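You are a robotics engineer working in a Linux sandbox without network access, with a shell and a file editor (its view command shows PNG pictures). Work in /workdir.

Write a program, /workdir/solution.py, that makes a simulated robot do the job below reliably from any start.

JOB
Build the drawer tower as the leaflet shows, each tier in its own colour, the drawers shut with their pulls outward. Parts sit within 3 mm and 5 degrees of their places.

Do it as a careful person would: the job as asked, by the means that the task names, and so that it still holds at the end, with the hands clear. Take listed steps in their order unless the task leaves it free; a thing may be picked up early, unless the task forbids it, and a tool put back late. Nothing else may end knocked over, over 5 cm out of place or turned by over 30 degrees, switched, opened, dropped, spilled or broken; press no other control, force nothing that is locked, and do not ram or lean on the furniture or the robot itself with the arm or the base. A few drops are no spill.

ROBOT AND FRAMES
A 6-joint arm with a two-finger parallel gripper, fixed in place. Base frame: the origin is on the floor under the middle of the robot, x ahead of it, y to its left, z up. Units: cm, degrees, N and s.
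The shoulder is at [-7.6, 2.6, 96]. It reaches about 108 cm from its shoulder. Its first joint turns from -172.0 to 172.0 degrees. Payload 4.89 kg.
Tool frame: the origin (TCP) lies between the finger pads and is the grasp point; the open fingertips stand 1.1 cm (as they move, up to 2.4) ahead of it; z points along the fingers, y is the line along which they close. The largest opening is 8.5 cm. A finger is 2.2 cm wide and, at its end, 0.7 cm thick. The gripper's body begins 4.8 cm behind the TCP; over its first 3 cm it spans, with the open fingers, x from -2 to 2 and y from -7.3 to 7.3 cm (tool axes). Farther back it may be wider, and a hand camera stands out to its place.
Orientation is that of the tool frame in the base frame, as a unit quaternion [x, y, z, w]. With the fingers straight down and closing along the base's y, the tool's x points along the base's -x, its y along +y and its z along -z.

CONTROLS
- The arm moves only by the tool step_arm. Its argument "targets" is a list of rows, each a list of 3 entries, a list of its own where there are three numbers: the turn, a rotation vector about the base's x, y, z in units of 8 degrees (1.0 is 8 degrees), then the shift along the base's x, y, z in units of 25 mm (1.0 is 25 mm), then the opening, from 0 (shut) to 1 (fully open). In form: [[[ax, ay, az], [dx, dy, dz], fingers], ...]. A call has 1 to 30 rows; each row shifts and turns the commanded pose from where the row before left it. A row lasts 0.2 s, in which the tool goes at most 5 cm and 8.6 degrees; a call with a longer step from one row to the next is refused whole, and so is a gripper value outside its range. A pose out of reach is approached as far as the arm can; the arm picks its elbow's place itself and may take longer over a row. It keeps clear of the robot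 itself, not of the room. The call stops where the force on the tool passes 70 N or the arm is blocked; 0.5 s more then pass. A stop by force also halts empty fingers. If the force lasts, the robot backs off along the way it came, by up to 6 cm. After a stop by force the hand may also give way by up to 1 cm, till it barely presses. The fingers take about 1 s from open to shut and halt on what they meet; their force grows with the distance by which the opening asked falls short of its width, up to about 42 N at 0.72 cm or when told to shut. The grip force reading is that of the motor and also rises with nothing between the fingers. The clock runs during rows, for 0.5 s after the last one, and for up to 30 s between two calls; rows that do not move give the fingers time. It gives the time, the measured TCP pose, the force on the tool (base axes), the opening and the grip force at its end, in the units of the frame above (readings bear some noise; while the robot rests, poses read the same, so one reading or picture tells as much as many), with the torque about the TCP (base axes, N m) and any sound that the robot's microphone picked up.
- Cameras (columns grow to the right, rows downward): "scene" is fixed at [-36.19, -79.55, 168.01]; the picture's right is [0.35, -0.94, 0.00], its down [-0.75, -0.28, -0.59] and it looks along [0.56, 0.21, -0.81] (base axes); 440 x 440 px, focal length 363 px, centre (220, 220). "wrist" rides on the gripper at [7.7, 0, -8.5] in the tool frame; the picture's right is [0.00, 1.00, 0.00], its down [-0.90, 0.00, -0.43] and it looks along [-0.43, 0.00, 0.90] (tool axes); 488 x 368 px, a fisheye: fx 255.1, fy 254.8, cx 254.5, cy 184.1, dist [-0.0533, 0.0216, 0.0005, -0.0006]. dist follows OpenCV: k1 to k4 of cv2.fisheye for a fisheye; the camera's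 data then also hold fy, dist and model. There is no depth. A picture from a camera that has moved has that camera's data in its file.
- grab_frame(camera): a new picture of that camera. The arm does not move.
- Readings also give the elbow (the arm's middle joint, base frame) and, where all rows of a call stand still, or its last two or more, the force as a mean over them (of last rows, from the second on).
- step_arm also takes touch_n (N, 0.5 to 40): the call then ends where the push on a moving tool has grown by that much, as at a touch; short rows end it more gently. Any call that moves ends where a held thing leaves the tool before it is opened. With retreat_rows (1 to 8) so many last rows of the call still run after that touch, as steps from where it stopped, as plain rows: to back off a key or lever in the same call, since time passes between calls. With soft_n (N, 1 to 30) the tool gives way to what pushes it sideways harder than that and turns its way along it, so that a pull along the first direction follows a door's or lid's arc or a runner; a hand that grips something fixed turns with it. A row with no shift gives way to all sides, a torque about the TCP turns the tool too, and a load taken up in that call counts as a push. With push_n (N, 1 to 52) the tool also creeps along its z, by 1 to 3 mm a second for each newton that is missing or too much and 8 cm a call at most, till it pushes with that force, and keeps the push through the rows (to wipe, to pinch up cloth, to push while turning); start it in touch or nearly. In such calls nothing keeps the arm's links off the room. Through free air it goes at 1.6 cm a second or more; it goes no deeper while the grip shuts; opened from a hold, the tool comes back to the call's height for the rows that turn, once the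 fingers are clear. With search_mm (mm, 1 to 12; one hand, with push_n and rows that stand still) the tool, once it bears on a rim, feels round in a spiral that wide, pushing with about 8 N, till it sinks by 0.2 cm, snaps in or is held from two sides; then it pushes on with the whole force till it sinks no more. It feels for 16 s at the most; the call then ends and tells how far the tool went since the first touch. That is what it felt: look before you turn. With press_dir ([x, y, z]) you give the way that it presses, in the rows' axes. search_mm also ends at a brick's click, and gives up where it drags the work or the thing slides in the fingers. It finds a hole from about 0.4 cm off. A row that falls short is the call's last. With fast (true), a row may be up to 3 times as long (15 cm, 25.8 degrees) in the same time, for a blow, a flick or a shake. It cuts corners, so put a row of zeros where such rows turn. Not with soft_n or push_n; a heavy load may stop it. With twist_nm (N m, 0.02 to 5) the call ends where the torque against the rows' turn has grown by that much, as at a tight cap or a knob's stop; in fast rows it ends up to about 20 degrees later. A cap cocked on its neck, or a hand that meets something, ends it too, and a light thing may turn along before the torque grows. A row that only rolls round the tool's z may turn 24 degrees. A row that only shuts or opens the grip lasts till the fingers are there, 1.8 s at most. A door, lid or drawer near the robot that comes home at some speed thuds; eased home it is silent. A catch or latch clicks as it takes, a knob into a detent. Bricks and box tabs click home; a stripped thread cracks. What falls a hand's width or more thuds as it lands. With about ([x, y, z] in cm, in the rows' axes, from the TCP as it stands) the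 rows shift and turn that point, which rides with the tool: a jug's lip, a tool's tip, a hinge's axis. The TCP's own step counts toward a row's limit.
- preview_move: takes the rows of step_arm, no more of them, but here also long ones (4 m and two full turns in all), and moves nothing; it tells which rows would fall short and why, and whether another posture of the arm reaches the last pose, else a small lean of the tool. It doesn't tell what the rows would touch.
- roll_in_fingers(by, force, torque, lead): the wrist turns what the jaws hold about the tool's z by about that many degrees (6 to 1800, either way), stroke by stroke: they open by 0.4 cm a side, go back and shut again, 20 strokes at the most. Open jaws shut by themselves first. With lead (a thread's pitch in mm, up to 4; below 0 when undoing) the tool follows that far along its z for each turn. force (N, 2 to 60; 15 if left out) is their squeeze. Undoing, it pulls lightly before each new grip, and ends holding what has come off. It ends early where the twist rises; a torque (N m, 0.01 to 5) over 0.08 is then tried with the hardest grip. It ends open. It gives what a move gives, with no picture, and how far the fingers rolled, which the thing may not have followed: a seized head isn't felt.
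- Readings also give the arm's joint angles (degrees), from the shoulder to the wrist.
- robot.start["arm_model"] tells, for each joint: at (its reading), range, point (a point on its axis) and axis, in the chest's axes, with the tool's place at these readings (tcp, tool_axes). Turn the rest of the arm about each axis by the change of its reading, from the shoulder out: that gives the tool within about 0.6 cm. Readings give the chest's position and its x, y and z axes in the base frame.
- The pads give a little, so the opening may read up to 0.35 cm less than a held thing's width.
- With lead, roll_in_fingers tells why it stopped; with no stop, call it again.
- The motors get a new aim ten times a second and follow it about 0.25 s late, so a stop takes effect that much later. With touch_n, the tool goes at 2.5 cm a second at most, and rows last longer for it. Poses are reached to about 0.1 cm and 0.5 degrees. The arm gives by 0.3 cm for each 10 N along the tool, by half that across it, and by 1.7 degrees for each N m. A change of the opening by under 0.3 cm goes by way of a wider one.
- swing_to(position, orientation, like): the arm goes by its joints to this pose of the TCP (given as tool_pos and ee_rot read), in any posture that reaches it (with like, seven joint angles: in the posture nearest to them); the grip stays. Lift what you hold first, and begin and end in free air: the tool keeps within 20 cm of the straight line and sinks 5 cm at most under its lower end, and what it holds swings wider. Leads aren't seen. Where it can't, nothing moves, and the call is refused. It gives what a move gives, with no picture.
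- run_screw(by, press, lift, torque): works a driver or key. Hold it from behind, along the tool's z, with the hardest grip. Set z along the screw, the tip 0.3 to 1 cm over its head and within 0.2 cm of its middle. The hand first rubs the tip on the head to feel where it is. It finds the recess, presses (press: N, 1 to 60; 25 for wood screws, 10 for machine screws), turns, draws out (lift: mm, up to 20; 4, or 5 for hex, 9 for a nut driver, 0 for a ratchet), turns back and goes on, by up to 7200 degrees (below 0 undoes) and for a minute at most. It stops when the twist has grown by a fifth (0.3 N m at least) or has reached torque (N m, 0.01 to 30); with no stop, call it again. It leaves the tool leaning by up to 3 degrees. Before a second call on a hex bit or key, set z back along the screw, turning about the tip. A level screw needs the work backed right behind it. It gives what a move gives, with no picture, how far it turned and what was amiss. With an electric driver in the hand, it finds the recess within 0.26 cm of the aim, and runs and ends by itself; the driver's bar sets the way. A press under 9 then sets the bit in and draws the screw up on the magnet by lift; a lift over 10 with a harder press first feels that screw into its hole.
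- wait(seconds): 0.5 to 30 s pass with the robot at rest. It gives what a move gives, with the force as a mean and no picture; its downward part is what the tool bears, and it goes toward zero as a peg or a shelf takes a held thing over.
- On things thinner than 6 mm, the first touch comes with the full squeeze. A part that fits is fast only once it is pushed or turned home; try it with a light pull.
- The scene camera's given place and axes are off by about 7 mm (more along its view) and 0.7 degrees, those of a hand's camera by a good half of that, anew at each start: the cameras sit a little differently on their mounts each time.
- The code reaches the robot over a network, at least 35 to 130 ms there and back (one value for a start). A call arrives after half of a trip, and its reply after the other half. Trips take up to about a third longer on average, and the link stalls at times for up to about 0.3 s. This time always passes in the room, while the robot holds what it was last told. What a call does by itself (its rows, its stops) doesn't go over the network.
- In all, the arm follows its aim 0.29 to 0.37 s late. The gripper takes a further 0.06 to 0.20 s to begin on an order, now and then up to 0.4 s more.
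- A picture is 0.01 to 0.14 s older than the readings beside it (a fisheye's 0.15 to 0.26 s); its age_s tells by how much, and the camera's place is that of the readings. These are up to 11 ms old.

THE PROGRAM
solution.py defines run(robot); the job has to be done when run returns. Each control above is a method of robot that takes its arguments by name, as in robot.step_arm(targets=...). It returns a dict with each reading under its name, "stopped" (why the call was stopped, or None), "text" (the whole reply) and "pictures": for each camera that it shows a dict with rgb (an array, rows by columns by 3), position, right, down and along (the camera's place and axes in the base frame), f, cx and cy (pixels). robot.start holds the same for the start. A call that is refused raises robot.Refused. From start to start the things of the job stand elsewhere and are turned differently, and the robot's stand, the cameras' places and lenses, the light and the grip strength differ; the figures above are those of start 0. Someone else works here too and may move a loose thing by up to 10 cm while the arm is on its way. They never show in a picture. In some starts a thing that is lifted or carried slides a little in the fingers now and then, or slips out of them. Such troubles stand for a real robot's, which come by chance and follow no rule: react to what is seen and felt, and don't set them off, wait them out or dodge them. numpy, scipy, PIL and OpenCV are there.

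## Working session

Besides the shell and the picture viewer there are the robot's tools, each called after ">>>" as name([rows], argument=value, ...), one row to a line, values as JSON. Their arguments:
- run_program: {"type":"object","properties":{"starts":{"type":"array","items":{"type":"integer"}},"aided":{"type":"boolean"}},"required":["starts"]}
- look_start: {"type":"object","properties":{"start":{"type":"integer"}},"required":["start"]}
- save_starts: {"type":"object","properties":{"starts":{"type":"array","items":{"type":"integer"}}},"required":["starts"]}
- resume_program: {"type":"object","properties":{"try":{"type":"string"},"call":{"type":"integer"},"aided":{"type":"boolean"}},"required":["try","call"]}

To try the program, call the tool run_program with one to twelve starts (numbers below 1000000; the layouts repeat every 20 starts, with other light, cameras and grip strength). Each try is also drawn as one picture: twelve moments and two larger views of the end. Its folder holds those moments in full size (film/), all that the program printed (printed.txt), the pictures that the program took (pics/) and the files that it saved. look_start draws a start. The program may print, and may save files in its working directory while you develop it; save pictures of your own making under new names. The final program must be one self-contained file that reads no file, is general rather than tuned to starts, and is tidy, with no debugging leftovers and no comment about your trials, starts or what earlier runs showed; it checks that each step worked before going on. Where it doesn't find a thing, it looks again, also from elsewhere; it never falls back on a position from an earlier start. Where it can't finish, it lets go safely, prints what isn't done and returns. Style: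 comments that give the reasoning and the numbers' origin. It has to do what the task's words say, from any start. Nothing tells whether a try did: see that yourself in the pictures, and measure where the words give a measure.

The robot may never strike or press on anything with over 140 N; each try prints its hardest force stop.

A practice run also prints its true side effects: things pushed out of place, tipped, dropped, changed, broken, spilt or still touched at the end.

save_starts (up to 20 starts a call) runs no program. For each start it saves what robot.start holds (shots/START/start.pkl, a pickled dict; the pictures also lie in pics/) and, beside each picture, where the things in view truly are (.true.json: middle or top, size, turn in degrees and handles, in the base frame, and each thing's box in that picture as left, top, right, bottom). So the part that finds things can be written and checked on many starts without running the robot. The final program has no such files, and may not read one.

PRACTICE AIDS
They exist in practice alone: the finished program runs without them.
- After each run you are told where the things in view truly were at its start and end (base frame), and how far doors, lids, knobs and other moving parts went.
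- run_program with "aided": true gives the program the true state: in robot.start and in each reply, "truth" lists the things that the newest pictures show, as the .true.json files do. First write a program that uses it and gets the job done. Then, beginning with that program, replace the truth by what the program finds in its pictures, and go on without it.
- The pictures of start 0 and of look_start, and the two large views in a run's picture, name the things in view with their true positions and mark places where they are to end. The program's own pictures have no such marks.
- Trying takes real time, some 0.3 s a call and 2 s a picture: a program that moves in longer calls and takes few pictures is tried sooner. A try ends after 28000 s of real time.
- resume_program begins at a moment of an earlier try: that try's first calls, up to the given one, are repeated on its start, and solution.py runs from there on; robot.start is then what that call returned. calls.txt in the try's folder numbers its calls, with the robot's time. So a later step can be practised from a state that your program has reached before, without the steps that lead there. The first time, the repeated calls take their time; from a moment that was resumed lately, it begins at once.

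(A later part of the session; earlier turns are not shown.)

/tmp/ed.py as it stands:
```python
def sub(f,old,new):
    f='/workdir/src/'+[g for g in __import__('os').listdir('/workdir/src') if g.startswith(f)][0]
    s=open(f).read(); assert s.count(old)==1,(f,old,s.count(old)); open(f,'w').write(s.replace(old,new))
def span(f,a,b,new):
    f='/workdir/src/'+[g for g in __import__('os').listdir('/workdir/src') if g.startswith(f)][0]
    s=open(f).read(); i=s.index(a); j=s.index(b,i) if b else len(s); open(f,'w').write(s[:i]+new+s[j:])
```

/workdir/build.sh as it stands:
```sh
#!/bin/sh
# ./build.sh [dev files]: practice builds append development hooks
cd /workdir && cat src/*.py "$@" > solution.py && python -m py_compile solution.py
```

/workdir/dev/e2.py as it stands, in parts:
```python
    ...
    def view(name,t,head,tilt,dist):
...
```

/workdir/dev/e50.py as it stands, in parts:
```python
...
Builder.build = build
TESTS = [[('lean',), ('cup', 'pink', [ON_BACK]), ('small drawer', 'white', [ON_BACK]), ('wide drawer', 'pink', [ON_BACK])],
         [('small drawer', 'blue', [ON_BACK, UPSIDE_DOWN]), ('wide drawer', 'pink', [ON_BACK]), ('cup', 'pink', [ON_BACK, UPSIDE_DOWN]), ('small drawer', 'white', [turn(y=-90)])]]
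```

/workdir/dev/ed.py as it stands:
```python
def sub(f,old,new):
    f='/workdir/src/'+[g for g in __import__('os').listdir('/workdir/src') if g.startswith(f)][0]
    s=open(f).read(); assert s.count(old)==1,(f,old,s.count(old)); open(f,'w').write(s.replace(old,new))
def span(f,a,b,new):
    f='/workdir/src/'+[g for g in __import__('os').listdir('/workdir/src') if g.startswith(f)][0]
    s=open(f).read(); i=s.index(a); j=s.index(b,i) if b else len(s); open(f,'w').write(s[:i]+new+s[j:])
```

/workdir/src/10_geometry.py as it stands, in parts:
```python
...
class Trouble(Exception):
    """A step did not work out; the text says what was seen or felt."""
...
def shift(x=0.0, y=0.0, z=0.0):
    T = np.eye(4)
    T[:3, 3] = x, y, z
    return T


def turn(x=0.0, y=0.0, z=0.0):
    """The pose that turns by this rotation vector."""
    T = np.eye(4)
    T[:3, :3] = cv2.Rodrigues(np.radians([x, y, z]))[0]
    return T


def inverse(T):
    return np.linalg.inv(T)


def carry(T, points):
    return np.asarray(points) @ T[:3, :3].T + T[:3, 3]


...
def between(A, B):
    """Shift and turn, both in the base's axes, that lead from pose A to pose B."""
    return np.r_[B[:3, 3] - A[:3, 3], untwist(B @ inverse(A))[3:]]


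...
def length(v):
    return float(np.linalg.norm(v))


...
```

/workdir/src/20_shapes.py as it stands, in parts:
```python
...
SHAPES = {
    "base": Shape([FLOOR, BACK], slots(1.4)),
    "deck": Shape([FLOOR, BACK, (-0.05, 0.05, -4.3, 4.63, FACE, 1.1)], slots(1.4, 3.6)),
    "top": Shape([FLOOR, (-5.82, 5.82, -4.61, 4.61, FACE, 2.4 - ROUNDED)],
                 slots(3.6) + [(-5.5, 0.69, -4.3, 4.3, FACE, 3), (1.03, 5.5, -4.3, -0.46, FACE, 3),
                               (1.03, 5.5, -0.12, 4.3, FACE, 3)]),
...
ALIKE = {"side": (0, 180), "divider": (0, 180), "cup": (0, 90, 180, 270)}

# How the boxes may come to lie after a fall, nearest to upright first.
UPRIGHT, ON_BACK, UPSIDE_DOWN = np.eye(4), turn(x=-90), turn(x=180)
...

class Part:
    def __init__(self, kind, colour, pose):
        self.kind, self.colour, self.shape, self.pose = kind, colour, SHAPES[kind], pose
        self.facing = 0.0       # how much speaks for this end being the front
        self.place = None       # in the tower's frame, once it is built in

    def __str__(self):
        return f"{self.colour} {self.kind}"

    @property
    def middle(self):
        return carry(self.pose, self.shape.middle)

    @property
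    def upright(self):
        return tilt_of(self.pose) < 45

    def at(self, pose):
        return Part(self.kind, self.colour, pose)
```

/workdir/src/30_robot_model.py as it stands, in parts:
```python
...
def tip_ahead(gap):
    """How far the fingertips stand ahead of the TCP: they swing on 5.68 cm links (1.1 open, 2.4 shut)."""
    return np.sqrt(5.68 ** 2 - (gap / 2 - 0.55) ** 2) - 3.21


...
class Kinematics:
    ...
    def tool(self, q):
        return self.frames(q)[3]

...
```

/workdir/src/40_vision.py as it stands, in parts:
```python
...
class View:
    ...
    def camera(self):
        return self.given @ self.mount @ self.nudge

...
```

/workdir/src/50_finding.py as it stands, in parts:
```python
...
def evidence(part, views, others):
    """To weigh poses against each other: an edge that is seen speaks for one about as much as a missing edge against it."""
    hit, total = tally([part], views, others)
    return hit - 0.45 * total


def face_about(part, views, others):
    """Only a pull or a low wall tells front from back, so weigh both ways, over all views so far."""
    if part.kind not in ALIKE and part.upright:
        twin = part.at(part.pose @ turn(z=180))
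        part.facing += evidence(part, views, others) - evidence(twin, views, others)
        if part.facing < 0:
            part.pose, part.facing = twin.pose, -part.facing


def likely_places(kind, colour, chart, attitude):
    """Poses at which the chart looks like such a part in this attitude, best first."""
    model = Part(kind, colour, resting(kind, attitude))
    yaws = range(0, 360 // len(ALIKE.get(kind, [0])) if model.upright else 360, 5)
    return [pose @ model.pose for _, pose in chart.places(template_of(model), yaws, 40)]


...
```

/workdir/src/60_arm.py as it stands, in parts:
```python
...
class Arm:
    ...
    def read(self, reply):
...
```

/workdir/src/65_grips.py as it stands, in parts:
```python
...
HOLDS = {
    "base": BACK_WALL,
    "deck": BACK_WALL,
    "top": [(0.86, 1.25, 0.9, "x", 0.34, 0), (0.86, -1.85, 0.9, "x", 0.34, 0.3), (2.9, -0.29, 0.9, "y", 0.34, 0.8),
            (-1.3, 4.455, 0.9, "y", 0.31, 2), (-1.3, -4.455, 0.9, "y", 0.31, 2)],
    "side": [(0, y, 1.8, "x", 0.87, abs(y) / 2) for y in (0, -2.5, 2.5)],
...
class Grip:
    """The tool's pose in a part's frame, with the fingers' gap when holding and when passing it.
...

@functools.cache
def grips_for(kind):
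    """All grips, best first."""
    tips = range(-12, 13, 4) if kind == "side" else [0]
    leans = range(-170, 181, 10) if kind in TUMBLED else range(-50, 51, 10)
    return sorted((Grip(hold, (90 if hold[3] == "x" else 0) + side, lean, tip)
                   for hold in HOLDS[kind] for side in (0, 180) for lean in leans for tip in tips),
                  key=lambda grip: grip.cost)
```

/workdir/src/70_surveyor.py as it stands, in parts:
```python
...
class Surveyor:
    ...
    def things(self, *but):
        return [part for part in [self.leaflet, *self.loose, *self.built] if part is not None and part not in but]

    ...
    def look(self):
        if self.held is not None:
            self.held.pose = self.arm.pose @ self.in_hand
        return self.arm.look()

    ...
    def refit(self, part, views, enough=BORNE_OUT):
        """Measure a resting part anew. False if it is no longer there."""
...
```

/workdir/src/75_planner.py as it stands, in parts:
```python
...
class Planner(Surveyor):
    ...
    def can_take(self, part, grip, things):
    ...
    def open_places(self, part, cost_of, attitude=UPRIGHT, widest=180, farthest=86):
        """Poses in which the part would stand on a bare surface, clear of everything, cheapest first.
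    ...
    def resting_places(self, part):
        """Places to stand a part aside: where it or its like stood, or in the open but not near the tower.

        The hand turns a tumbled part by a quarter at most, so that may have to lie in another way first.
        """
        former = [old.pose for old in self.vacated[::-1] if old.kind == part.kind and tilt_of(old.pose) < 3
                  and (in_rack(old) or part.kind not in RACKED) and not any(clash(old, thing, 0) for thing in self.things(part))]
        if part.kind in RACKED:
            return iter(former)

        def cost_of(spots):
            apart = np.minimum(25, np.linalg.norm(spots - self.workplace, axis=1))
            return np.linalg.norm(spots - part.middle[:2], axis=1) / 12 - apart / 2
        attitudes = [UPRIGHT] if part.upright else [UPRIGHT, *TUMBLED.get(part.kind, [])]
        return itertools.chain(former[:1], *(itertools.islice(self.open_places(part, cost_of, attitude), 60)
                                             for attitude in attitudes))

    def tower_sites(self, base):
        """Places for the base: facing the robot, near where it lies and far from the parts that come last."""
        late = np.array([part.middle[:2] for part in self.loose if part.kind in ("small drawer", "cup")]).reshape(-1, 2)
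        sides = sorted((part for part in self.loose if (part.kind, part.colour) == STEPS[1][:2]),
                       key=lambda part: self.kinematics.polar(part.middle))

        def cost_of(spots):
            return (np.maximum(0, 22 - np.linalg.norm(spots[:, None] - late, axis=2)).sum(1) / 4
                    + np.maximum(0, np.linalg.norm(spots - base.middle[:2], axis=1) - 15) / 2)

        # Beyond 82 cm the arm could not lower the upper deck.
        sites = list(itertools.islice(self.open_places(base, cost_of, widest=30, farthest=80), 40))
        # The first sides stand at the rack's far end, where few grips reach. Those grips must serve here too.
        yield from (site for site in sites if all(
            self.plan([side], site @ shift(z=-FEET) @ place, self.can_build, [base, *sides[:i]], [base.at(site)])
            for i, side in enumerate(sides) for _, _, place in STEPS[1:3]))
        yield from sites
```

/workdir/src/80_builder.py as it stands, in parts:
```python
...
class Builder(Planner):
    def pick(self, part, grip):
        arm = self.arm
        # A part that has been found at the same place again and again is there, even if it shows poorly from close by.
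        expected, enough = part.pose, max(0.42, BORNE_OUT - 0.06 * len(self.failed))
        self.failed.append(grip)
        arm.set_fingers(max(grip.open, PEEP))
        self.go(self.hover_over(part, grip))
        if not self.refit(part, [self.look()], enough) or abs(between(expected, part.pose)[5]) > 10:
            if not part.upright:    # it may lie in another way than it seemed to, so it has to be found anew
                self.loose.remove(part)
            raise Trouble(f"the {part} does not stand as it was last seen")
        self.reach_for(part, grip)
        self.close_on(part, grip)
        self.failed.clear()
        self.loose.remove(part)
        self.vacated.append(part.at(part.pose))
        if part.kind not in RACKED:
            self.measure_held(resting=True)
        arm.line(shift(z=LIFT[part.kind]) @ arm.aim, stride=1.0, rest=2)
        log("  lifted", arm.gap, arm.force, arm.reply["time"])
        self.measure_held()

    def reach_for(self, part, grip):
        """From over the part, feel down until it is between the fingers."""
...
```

View /workdir/v/a.png

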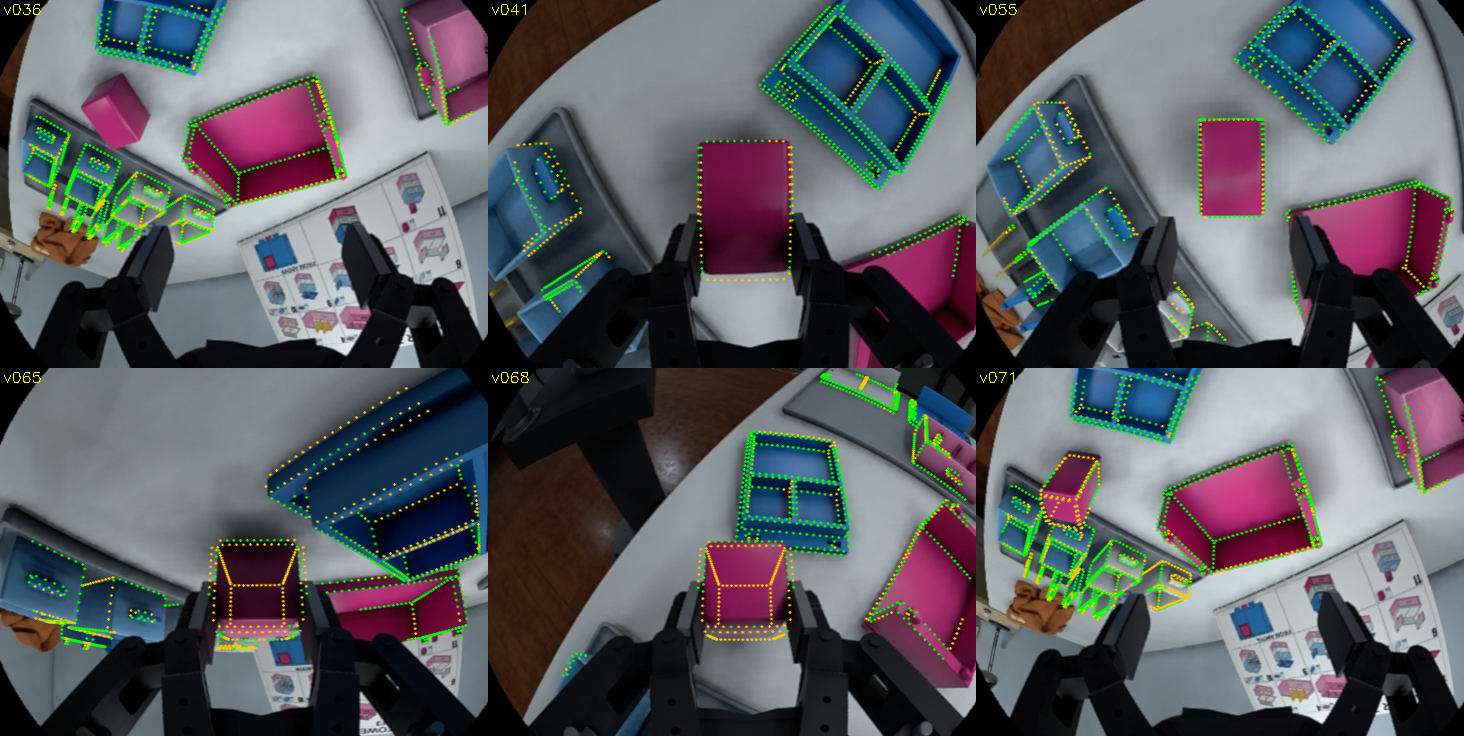

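```bash
cd /workdir; cat > /tmp/e6.py <<'EOF'
exec(open('/workdir/dev/ed.py').read())
span('50','def face_about(','def likely_places(','''def face_about(part, views, others):
    """Only a pull, a low wall or an opening tells front from back, so weigh both ways, over all views so far."""
    if not part.upright:    # from farther off, an open side looks like a closed one
        views = [view for view in views if length(part.middle - view.camera[:3, 3]) < 26]
    elif part.kind in ALIKE:
        return
    centre = shift(z=part.shape.high[2] / 2)
    twin = part.at(part.pose @ centre @ turn(*180 * np.round(part.pose[2, :3])) @ inverse(centre))
    part.facing += evidence(part, views, others) - evidence(twin, views, others)
    if part.facing < 0:
        part.pose, part.facing = twin.pose, -part.facing


''')
span('20','# How the boxes may come','class Part','''# How the boxes may come to lie after a fall. Their open side is toward -y, where the hand comes from.
UPRIGHT, ON_BACK = np.eye(4), turn(z=180) @ turn(x=-90)
TUMBLED = {"small drawer": [ON_BACK, turn(y=90) @ ON_BACK, turn(y=-90) @ ON_BACK, turn(y=180)],
           "wide drawer": [ON_BACK], "cup": [ON_BACK]}


''')
span('65','@functools.cache\ndef grips_for','', '''@functools.cache
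def grips_for(kind):
    """All grips, best first."""
    def too_deep(grip):     # a box that reaches in behind the pads makes the fingers curl
        points = carry(inverse(grip.tool), SHAPES[kind].points)
        return grip.width > 1 and (points[np.abs(points[:, 0]) < 2, 2] < tip_ahead(grip.width) - 4.5).any()

    tips = range(-12, 13, 4) if kind == "side" else [0]
    leans = range(-170, 181, 10) if kind in TUMBLED else range(-50, 51, 10)
    grips = (Grip(hold, (90 if hold[3] == "x" else 0) + side, lean, tip)
             for hold in HOLDS[kind] for side in (0, 180) for lean in leans for tip in tips)
    return sorted(itertools.filterfalse(too_deep, grips), key=lambda grip: grip.cost)


''')
span('75','        attitudes = [UPRIGHT] if','    def tower_sites(','''        def halfway(pose):      # from there, a grip that also serves upright must reach it
            return any(grip.tool[2, 2] < -0.6 and self.can_take(part.at(pose), grip, self.things(part))
                       for grip in grips_for(part.kind))

        places = [itertools.islice(self.open_places(part, cost_of, attitude), 60)
                  for attitude in [UPRIGHT, *TUMBLED.get(part.kind, [])[:3] * (not part.upright)]]
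        return itertools.chain(former[:1], places[0], filter(halfway, itertools.chain(*places[1:])))

''')
span('80','        if not self.refit(part, [self.look()], enough) or','        self.reach_for(part, grip)\n        self.close_on','''        seen = self.refit(part, [self.look()], enough)
        if not seen and not part.upright:       # it may lie in another way than it seemed to, so it has to be found anew
            self.loose.remove(part)
        if not seen or abs(between(expected, part.pose)[5]) > 10:
            raise Trouble(f"the {part} does not stand as it was last seen")
''')
EOF
python /tmp/e6.py; python - <<'EOF'
s=open('/workdir/dev/e50.py').read()
s=s[:s.index('TESTS = [[')]+'''AWAY = turn(x=-90); SIDEWAYS = turn(z=90) @ AWAY
TESTS = [[('cup', 'pink', [AWAY]), ('small drawer', 'white', [AWAY]), ('small drawer', 'blue', [SIDEWAYS, turn(x=180)]), ('wide drawer', 'pink', [SIDEWAYS]), ('small drawer', 'white', [turn(y=-90)])]]
'''
open('/workdir/dev/e50.py','w').write(s)
EOF
./build.sh dev/hook.py dev/e50.py; echo 0 > dev/which; python - <<'EOF'
exec(open('/workdir/dev/lib.py').read())
for a in TUMBLED['small drawer']: print(a[:3,2].round(1), a[2,:3].round(1))
print({k:len(grips_for(k)) for k in HOLDS})
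EOF
```

```text
[-0. -1.  0.] [ 0. -1.  0.]
[ 0. -1.  0.] [ 1. -0.  0.]
[-0. -1. -0.] [-1. -0. -0.]
[ 0.  0. -1.] [-0.  0. -1.]
{'base': 66, 'deck': 66, 'top': 110, 'side': 462, 'divider': 66, 'wide drawer': 432, 'small drawer': 720, 'cup': 144}
```

>>> run_program(starts=[1116,1121])

```text
start 1116: the program ran to its end; ended at 600 s after 292 calls; force stops 0; side effects: none; picture: runs/053_start1116/film.png
truly, at the start (base frame, cm): tower base middle [35.6, -57.3, 77.8], turned -8.0 degrees; side panel middle [26.0, -91.0, 78.6], turned 135.0 degrees; side panel middle [23.4, -88.5, 78.6], turned 135.0 degrees; wide drawer middle [61.0, -48.2, 77.6], turned -47.0 degrees; divider middle [10.8, -75.9, 77.3], turned 135.0 degrees; divider middle [8.7, -73.8, 77.3], turned 135.0 degrees; deck middle [58.8, -26.7, 78.2], turned -47.0 degrees; side panel middle [20.9, -85.9, 78.6], turned 135.0 degrees; side panel middle [18.3, -83.4, 78.6], turned 135.0 degrees; small drawer middle [52.9, -64.8, 77.1], turned -79.0 degrees; small drawer middle [27.5, -74.6, 77.6], turned 135.0 degrees; deck middle [70.6, -39.2, 78.2], turned -47.0 degrees; side panel middle [15.8, -80.8, 78.6], turned 135.0 degrees; side panel middle [13.2, -78.3, 78.6], turned 135.0 degrees; small drawer middle [21.4, -68.6, 77.6], turned 135.0 degrees; small drawer middle [15.3, -62.5, 77.6], turned 135.0 degrees
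truly, at the end (base frame, cm): tower base middle [35.6, -57.3, 77.8], turned -8.0 degrees; side panel middle [26.0, -91.0, 78.6], turned 135.0 degrees; side panel middle [23.4, -88.5, 78.6], turned 135.0 degrees; wide drawer middle [61.2, -48.2, 77.6], turned -47.0 degrees; divider middle [10.8, -75.9, 77.3], turned 135.0 degrees; divider middle [8.7, -73.8, 77.3], turned 135.0 degrees; deck middle [58.8, -26.7, 78.2], turned -47.0 degrees; side panel middle [20.9, -85.9, 78.6], turned 135.0 degrees; side panel middle [18.3, -83.4, 78.6], turned 135.0 degrees; small drawer middle [52.9, -64.9, 77.1], turned -80.0 degrees; small drawer middle [27.5, -74.6, 77.6], turned 135.0 degrees; deck middle [70.6, -39.2, 78.2], turned -47.0 degrees; side panel middle [15.8, -80.8, 78.6], turned 135.0 degrees; side panel middle [13.2, -78.3, 78.6], turned 135.0 degrees; small drawer middle [21.3, -68.6, 77.6], turned 135.0 degrees; small drawer middle [15.3, -62.5, 77.6], turned 135.0 degrees
Stopped: The truth value of an array with more than one element is ambiguous. Use a.any() or a.all(). Not done: pink base, pink side, pink side, pink wide drawer, yellow divider, yellow divider, white deck, white side, white side, blue deck, blue side, blue side, blue top, white small drawer, white small drawer, blue small drawer, blue small drawer, pink cup.

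start 1121: the program ran to its end; ended at 636 s after 284 calls; force stops 0; side effects: none; picture: runs/053_start1121/film.png
truly, at the start (base frame, cm): tower base middle [40.0, -70.0, 77.8], turned -88.0 degrees; side panel middle [20.0, -96.5, 78.6], turned 138.0 degrees; side panel middle [17.3, -94.1, 78.6], turned 138.0 degrees; wide drawer middle [55.2, -49.5, 77.6], turned 37.0 degrees; divider middle [4.2, -82.1, 77.3], turned 138.0 degrees; divider middle [1.9, -80.1, 77.3], turned 138.0 degrees; deck middle [54.9, -29.6, 78.2], turned -48.0 degrees; side panel middle [14.7, -91.6, 78.6], turned 138.0 degrees; side panel middle [12.0, -89.2, 78.6], turned 138.0 degrees; small drawer middle [22.4, -81.6, 77.6], turned -149.0 degrees; small drawer middle [23.6, -58.8, 77.1], turned 51.0 degrees; deck middle [66.3, -42.5, 78.2], turned -48.0 degrees; side panel middle [9.3, -86.8, 78.6], turned 138.0 degrees; side panel middle [6.7, -84.4, 78.6], turned 138.0 degrees; small drawer middle [32.3, -49.9, 77.1], turned 119.0 degrees; small drawer middle [8.0, -68.5, 77.6], turned 138.0 degrees
truly, at the end (base frame, cm): tower base middle [40.0, -70.0, 77.8], turned -88.0 degrees; side panel middle [20.0, -96.5, 78.6], turned 138.0 degrees; side panel middle [17.3, -94.1, 78.6], turned 138.0 degrees; wide drawer middle [52.7, -66.5, 77.1], turned -16.0 degrees; divider middle [4.2, -82.1, 77.3], turned 138.0 degrees; divider middle [1.9, -80.1, 77.3], turned 138.0 degrees; deck middle [54.9, -29.6, 78.2], turned -48.0 degrees; side panel middle [14.7, -91.6, 78.6], turned 138.0 degrees; side panel middle [12.0, -89.2, 78.6], turned 138.0 degrees; small drawer middle [22.4, -81.7, 77.6], turned -149.0 degrees; small drawer middle [23.6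, -58.8, 77.1], turned 51.0 degrees; deck middle [66.3, -42.5, 78.2], turned -48.0 degrees; side panel middle [9.3, -86.8, 78.6], turned 138.0 degrees; side panel middle [6.7, -84.4, 78.6], turned 138.0 degrees; small drawer middle [32.2, -50.0, 77.1], turned 119.0 degrees; small drawer middle [8.0, -68.5, 77.6], turned 138.0 degrees
Trouble: a part slipped out of the fingers.
Stopped: The truth value of an array with more than one element is ambiguous. Use a.any() or a.all(). Not done: pink base, pink side, pink side, pink wide drawer, yellow divider, yellow divider, white deck, white side, white side, blue deck, blue side, blue side, blue top, white small drawer, white small drawer, blue small drawer, blue small drawer, pink cup.
```

```bash
cd /workdir; for r in runs/053_start*; do echo == $r; grep -v "^place\|refit\|guess\|lifted\|seat\|track\|edgewise\|^plan\|taken\|held.*  \[\|search: lacking \[\]\|around.*\[\]" $r/log.txt | cut -c1-170; done
```

```text
== runs/053_start1116
mount [ 0.4   0.1  -0.52 -0.05  0.4   0.06] 0.010000000000000009 [-0.06 -0.02  0.  ]
leaflet 0.9 [ 1.25 -0.73  0.    0.   -0.    0.69]
STEP TEST ('cup', 'pink') 93.9 call 35
  gripped 4.25 25.6 [-0.28 -0.16  2.97] [ 0.1   0.05  0.08  0.04 -0.11 -0.12]
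TEST tumbled pink cup [ 23.66 -52.78  78.14] 90
around [ 27.09 -63.22  77.  ] 3 lacking [('side', 'white')]
TEST fallen [('pink cup', array([ 23.7, -52.9,  77.1]), array([ 0., -1.,  0.]))] []
  gripped 4.28 25.4 [0.09 0.22 0.01] [-0.03  0.06 -0.02 -0.08  0.13  0.02]
  held 29 pink cup 0.78 0.51 0.74 MOVED [ 0.11  0.01  0.16 -0.14 -2.73  0.03]
TEST fallen [] []
STEP TEST ('small drawer', 'white') 198.8 call 90
  gripped 5.8 25.8 [-0.17  0.17  0.18] [-0.02 -0.02 -0.05 -0.28 -0.13 -0.02]
TEST tumbled white small drawer [ 45.98 -49.43  81.27] 90
TEST fallen [('white small drawer', array([ 46.5, -50.1,  80.3]), array([ 0., -1., -0.]))] []
  gripped 5.81 25.5 [-0.01  0.21  0.07] [-0.1  -0.02  0.07  0.03 -0.13 -0.17]
TEST fallen [] []
STEP TEST ('small drawer', 'blue') 295.1 call 143
  gripped 5.77 25.3 [ 0.2  -0.32  0.19] [ 0.04  0.02  0.12 -0.26  0.14  0.08]
  held 45 blue small drawer 0.81 0.76 0.87 MOVED [-0.02  0.03 -0.02  0.08  0.9  -0.14]
  gripped 5.78 25.6 [-0.35  0.02  0.07] [ 0.09 -0.01 -0.22  0.    0.15  0.01]
TEST tumbled blue small drawer [ 47.17 -48.55  78.12] 180
TEST fallen [('blue small drawer', array([ 47.2, -48.8,  77.1]), array([ 0., -0., -1.]))] []
  gripped 5.82 25.9 [-0.01  0.1   0.17] [ 0.02  0.02 -0.02 -0.1  -0.19  0.15]
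TEST fallen [('blue small drawer', array([ 36.2, -40.7,  80.3]), array([-0., -1.,  0.]))] []
  gripped 5.8 25.3 [-0.1   0.11  0.26] [-0.04 -0.12 -0.12 -0.01  0.07 -0.05]
TEST fallen [] []
STEP TEST ('wide drawer', 'pink') 490.4 call 243
  gripped 0.25 21.1 [-0.1   0.06  0.12] [-0.04 -0.02  0.01  0.09 -0.01 -0.2 ]
TEST tumbled pink wide drawer [ 48.89 -52.07  81.46] 90
TEST fallen [('pink wide drawer', array([ 48.9, -51.7,  80.3]), array([-0., -1.,  0.]))] []
  gripped 0.28 21.5 [-0.15  0.23  0.11] [-0.03 -0.   -0.03 -0.16 -0.   -0.31]
  held 72 pink wide drawer 0.87 0.26 0.81 MOVED [ 0.   -0.   -0.57  0.04 -0.22  0.2 ]
TEST fallen [] []
STEP TEST ('small drawer', 'white') 594.3 call 291
== runs/053_start1121
mount [-0.11  0.3   0.22 -0.02 -0.16  0.01] -0.04999999999999999 [-0.    0.05  0.  ]
leaflet 0.93 [ 0.98 -1.19  0.    0.   -0.   -0.1 ]
STEP TEST ('cup', 'pink') 61.2 call 28
  gripped 4.23 43.7 [-0.07  0.24 -0.11] [-0.07 -0.02  0.03  0.09 -0.13  0.19]
TEST tumbled pink cup [ 41.12 -55.42  78.04] 90
TEST fallen [('pink cup', array([ 41.4, -55.6,  77.1]), array([ 0., -1.,  0.]))] []
  gripped 4.26 43.3 [-0.05 -0.16  0.04] [ 0.1  -0.04 -0.09 -0.01 -0.08 -0.11]
TEST fallen [] []
STEP TEST ('small drawer', 'white') 190.4 call 79
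  gripped 5.8 43.7 [ 0.24  0.12 -0.21] [-0.    0.04 -0.02 -0.26  0.13  0.07]
TEST tumbled white small drawer [ 38.35 -56.48  81.22] 90
TEST fallen [('white small drawer', array([ 38.2, -56.2,  80.3]), array([ 0., -1., -0.]))] []
  gripped 5.82 43.4 [-0.01  0.    0.08] [ 0.02  0.03 -0.08 -0.2  -0.03 -0.13]
  held 33 white small drawer 0.87 0.79 0.87 MOVED [ 0.   -0.02  0.03 -0.04 -0.84  0.01]
TEST fallen [] []
STEP TEST ('small drawer', 'blue') 305.1 call 137
  gripped 5.82 42.4 [0.39 0.04 0.38] [-0.11  0.06  0.01 -0.14  0.09 -0.12]
  held 39 blue small drawer 0.86 0.72 0.8 MOVED [-0.07  0.02 -0.03  0.01 -0.89  0.03]
  gripped 5.81 44.1 [ 0.13 -0.16  0.18] [-0.13  0.09 -0.22 -0.19  0.03  0.03]
TEST tumbled blue small drawer [ 37.92 -53.35  78.12] 180
TEST fallen [('blue small drawer', array([ 37.7, -52.9,  77.1]), array([ 0.,  0., -1.]))] []
  gripped 5.81 43.6 [ 0.26 -0.07  0.  ] [-0.04  0.08 -0.18 -0.02  0.03 -0.03]
TEST fallen [('blue small drawer', array([ 13.7, -59.5,  80.3]), array([ 0., -1., -0.]))] []
  gripped 5.8 43.7 [0.04 0.22 0.19] [-0.07  0.16 -0.02  0.29  0.1   0.13]
TEST fallen [] []
STEP TEST ('wide drawer', 'pink') 514.2 call 236
  gripped 0.28 39.3 [-0.09  0.12 -0.18] [-0.03 -0.01 -0.    0.1   0.26 -0.01]
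TEST tumbled pink wide drawer [ 44.48 -51.91  81.32] 90
TEST fallen [('pink wide drawer', array([ 43.9, -52.2,  80.3]), array([-0., -1.,  0.]))] []
  gripped 0.28 39.8 [-0.43 -0.18  0.02] [-0.22  0.06  0.11 -0.18  0.07 -0.11]
  LOST [ 49.98 -53.27  86.8 ] 0.02 stopped in row 20: the held thing left the tool; the commanded pose is now the measured one
TROUBLE a part slipped out of the fingers call 275 603.6
TEST fallen [] []
STEP TEST ('small drawer', 'white') 617.9 call 283
```

```bash
cd /workdir && cat build.sh && wc -l src/*.py && ls dev runs | head -120
```

```text
#!/bin/sh
# ./build.sh [dev files]: practice builds append development hooks
cd /workdir && cat src/*.py "$@" > solution.py && python -m py_compile solution.py
     4 src/05_log.py
   127 src/10_geometry.py
   174 src/20_shapes.py
   105 src/30_robot_model.py
   395 src/40_vision.py
   266 src/50_finding.py
   106 src/55_paths.py
   112 src/60_arm.py
    90 src/65_grips.py
   300 src/70_surveyor.py
   148 src/75_planner.py
   525 src/80_builder.py
    12 src/90_run.py
  2364 total
dev:
base.py
chk.py
creep.py
creep2.py
cupfit.py
cupfit2.py
dims.py
dims2.py
e1.py
e10.py
e11.py
e12.py
e13.py
e2.py
e3.py
e4.py
e40.py
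e41.py
e5.py
e50.py
e6.py
e7.py
e8.py
e9.py
ed.py
edgewise.py
fit0.pk
fit1.pk
fit2.py
fit3.py
fitdims.py
gap.py
hook.py
insp.py
lev.py
lib.py
mont.py
off.py
ov.py
rect.py
refind.py
sim.py
sum.py
surv.py
t1.py
t10.py
t11.py
t12.py
t13.py
t14.py
t15.py
t16.py
t17.py
t18.py
t19.py
t2.py
t20.py
t21.py
t22.py
t23.py
t24.py
t25.py
t26.py
t3.py
t30.py
t31.py
t32.py
t33.py
t34.py
t35.py
t36.py
t4.py
t40.py
t5.py
t6.py
t7.py
t8.py
t9.py
which

runs:
002_start1
003_start1
004_start19
005_start19
006_start0
006_start4
006_start9
007_start4
007_start9
008_start4
009_start0
009_start1
009_start2
009_start3
009_start4
009_start5
009_start6
009_start7
009_start8
009_start9
010_start10
010_start13
010_start17
011_start11
012_start11
013_start12
014_start12
015_start12
016_start12
017_start12
018_start12
019_start12
020_start12
021_start12
022_start12
023_start12
023_start14
023_start15
```

```bash
cd /workdir && ./build.sh dev/hook.py && cat dev/sim.py dev/surv.py dev/hook.py dev/sum.py dev/ed.py
```

```text
# offline dry run of the job's planning: a teleporting robot, perfect perception
exec(open('/workdir/dev/off.py').read())
VERB='-v' in sys.argv
def log(*a):
    if VERB or a[0] in('TROUBLE',): print(*a)
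def note(*a): pass
class Fake:
    Refused=ZeroDivisionError
    def __init__(s,b): s.b=b; s.n=0; s.t=0; s.pose=b.arm.pose.copy(); s.gap=b.arm.gap; s.worst=[]; s.grab=None
    def step_arm(s,targets,touch_n=None,**k):
        b=s.b; s.n+=1; stop=None
        for r,d,g in targets:
            assert length(d)*2.5<=5 and length(r)*8<=8.6,(r,d)
            new=nudged(s.pose,np.r_[np.array(d)*2.5,np.array(r)*8])
            if touch_n and b.held is not None and s.floor is not None and (new@b.in_hand)[2,3]<s.floor-.02:
                stop='touched as much as was asked'; break
            q=b.kinematics.joints(new)
            if q is None: print('  UNREACHABLE row',new[:3,3],b.arm.joints,sys._getframe(2).f_code.co_name,sys._getframe(3).f_code.co_name)
            else: s.q=q
            s.pose=new; s.t+=max(.2,length(d)*2.5/2.5 if touch_n else 0)
            s.gap=g*WIDEST if g>0 or s.grab is None else s.grab
            rm=b.paths.room(new,max(s.gap,0),[p for p in b.things() if p is not s.target],None,s.q,0.3)
            if rm<0.05: s.worst.append((round(rm,2),len(b.built),sys._getframe(2).f_code.co_name,sys._getframe(3).f_code.co_name))
        s.t+=.7
        return {'stopped':stop,'text':'','time':s.t,'tool_pos':s.pose[:3,3]-b.arm.offset,'ee_rot':Rotation.from_matrix(s.pose[:3,:3]).as_quat(),'finger_gap':s.gap,'finger_force':0,'force':[0,0,0],'joint angles':np.insert(s.q,2,0)}
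class V: id=0
class Dry(Builder):
    def look(s):
        if s.held is not None: s.held.pose=s.arm.pose@s.in_hand
        return V()
    def refit(s,p,v,e=0): return True
    def measure_held(s,resting=0): s.held_view=s.survey[0]; return s.look()
    def measure_built(s,*a): pass
    def measure_error(s,p,v): return np.zeros(6)
    def pick(s,p,g):
        s.robot.grab=g.width; s.robot.target=p; s.robot.floor=None; s.picks.append(round(g.cost,1)); super().pick(p,g); s.robot.grab=g.width
    def set_down(s,goal):
        s.robot.floor=goal[2,3]; s.picks[-1]=(s.picks[-1],); super().set_down(goal); s.robot.floor=None
    def feel_in(s,goal):
        s.robot.floor=goal[2,3]; r=super().feel_in(goal); s.robot.floor=None; return r
    def shut(s,d): s.robot.grab=None; s.robot.target=d; super().shut(d)
    def true_up(s):
        top=s.built[12]; g=next((g for g in grips_for('top') if abs(g.tool[1,1])>.9 and s.can_take(top,g,s.things(top))),None); s.picks.append('true %s'%(g and g.cost))
        if g: s.go(s.hover_over(top,g))
    def recover(s): raise Trouble('no recovery offline')
TRIES=1
def dry(n,prep=None):
    t0=time.time(); b=state('st2/%d.st'%n); b.kinematics.limits[2,0]=10; b.__class__=Dry; b.picks=[]
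    b.robot=b.arm.robot=r=Fake(b); r.floor=r.target=None; r.q=b.arm.joints; b.arm.aim=b.arm.pose
    if prep: prep(b)
    try: b.build(); b.withdraw(); res='ok'
    except Trouble as t: res='FAILED at %d'%len(b.built)
    site=(np.round(b.kinematics.polar(b.tower[:3,3]))-[0,round(b.ahead)],round(wrap(yaw_of(b.tower)+90-b.kinematics.polar(b.tower[:3,3])[1]))) if b.built else None
    print(n,res,site,'robot s',round(r.t),'cpu',round(time.time()-t0),str(b.picks).replace('np.float64',''),sorted(set(r.worst))[:3],flush=True)
    im,px,ch=topmap(b)
    for p in b.vacated: outline(im,px,p,(0,255,0))
    for p in b.built[:1]+b.built[13:14]: outline(im,px,p,(0,0,255))
    cv2.putText(im,str(n),(3,24),0,.9,(0,255,255),2); cv2.imwrite('/tmp/f%d.png'%n,im)
    return b
if __name__=='__main__':
    for n in [int(a) for a in sys.argv[1:] if a[0]!='-']: dry(n)
# whole survey offline on saved views
exec(open('/workdir/dev/off.py').read())
for run in sys.argv[1:]:
    t0=time.time()
    b=state('runs/%s/s00.st'%run); old=[p.at(p.pose) for p in b.loose]; b.arm.mount[:]=np.eye(4); b.leaflet=Part('leaflet from afar','white',b.leaflet.pose)
    vs=[loadv('runs/%s/v%03d.pk'%(run,i),b.arm.mount) for i in range(1,14)]
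    views,close=vs[:8],vs[8:]; b.loose=[]; b.vacated=[]
    log=lambda *a: print(*a) if a[0]=='leaflet' else None
    for _ in range(2):
        if set(b.lacking()) & {e[:2] for e in KIT[:5]}:
            b.find_missing(b.whole_chart(views,.5),KIT[:5]); calibrate(b.loose,views,(6,5,4,3,2),2)
    it=iter(close); b.look_at=lambda *a: [next(it)]
    b.calibrate_camera(views); b.measure_leaflet(vs); b.review(close); b.find_missing(b.whole_chart(vs,.35))
    print(run,'lacking',b.lacking(),'differs',[(str(p),p.middle.round(1).tolist(),round(tilt_of(p.pose),1)) for p in b.loose if min(length(p.middle-q.middle) for q in old if str(q)==str(p))>.3 or tilt_of(p.pose)>.5],round(time.time()-t0),flush=True)


import pickle, os, time as _time
np.set_printoptions(precision=2,suppress=True,linewidth=170)
_look=Builder.look; _n=[0]
def _l(self):
    v=_look(self); _n[0]+=1
    pickle.dump((v.lens,v.tool,self.arm.gap,self.arm.mount.copy(),[(p.kind,p.colour,p.pose) for p in self.things()+([self.held] if self.held else [])],self.robot.__dict__.get('truth'),self.held is not None and (self.grip.width,self.grip.tool)),open('v%03d.pk'%_n[0],'wb')); v.id=_n[0]
    return v
Builder.look=_l
class Counted:
    def __init__(s,r,n=0): s.r=r; s.n=n; s.start=r.start; s.Refused=r.Refused
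    def __getattr__(s,k):
        f=getattr(s.r,k)
        def g(**a):
            s.n+=1; r=f(**a)
            if k=='grab_frame': s.truth=r.get('truth')
            return r
        return g
class _P(pickle.Pickler):
    def persistent_id(s,o):
        if isinstance(o,Counted): return 'robot'
        if isinstance(o,Shape): return [k for k,v in SHAPES.items() if v is o][0]
        if isinstance(o,type) and o.__name__ in globals() and globals()[o.__name__] is o: return 'class '+o.__name__
        if isinstance(o,np.ndarray) and o.dtype==np.float32 and o.ndim==3: return 'image'
def save_state(b,name):
    _P(open(name,'wb')).dump((b,_n[0],b.robot.n))
def load_state(name,robot):
    r=Counted(robot)
    class U(pickle.Unpickler):
        def persistent_load(s,k):
            return r if k=='robot' else None if k=='image' else globals()[k[6:]] if k.startswith('class ') else SHAPES[k]
    b,_n[0],r.n=U(open(name,'rb')).load()
    for v in b.survey: v.image=View(v.lens,v.mount).image
    b.failed=[]
    b.__dict__.pop('views',None); b.__dict__.setdefault('sweeps',1); b.__dict__.setdefault('slid',False); b.__dict__.setdefault('grip',None); b.__dict__.setdefault('failed',[]); b.__dict__.setdefault('as_taken',b.in_hand)
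    return b
def note(b,name): save_state(b,name)
RESUME=None
_run=run
def run(robot):
    global Builder
    if RESUME:
        b=load_state(RESUME,robot); real=Builder
        def once(r):
            global Builder
            Builder=real
            if os.path.basename(RESUME)[0]=='t':
                try: b.recover()
                except Trouble as t: print('recover:',t); log('TROUBLE in recover',t)
            return b
        Builder=once; _run(b.robot)
    else: _run(Counted(robot))
# one line per start: what happened at each step
import sys,re,glob
for a in sys.argv[1:]:
  for d in sorted(glob.glob('/workdir/runs/%s*'%a)):
    out=d.split('/')[-1]+':'
    for l in open(d+'/log.txt'):
        w=l.split(); n=re.findall(r'-?\d+\.?\d*(?:e-?\d+)?',l)
        if not w: continue
        if w[0]=='STEP': out+=' |%s'%w[1]
        elif w[0]=='seat': out+=' S%.1f'%float(n[2])
        elif w[0]=='slid': out+=' D%.1f'%-float(n[1]) if abs(float(n[1])+8.3)>.2 else ''
        elif w[0]=='nudge': out+=' NUDGE'
        elif 'MOVED' in l: out+=' m'
        elif w[0]=='stood': out+=' sq'
        elif w[0] in('LOST','SOUND'): out+=' '+w[0]
        elif w[0]=='TROUBLE': out+=' T(%s)'%' '.join(w[1:-3])[:60]
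    print(out)
def sub(f,old,new):
    f='/workdir/src/'+[g for g in __import__('os').listdir('/workdir/src') if g.startswith(f)][0]
    s=open(f).read(); assert s.count(old)==1,(f,old,s.count(old)); open(f,'w').write(s.replace(old,new))
def span(f,a,b,new):
    f='/workdir/src/'+[g for g in __import__('os').listdir('/workdir/src') if g.startswith(f)][0]
    s=open(f).read(); i=s.index(a); j=s.index(b,i) if b else len(s); open(f,'w').write(s[:i]+new+s[j:])
```

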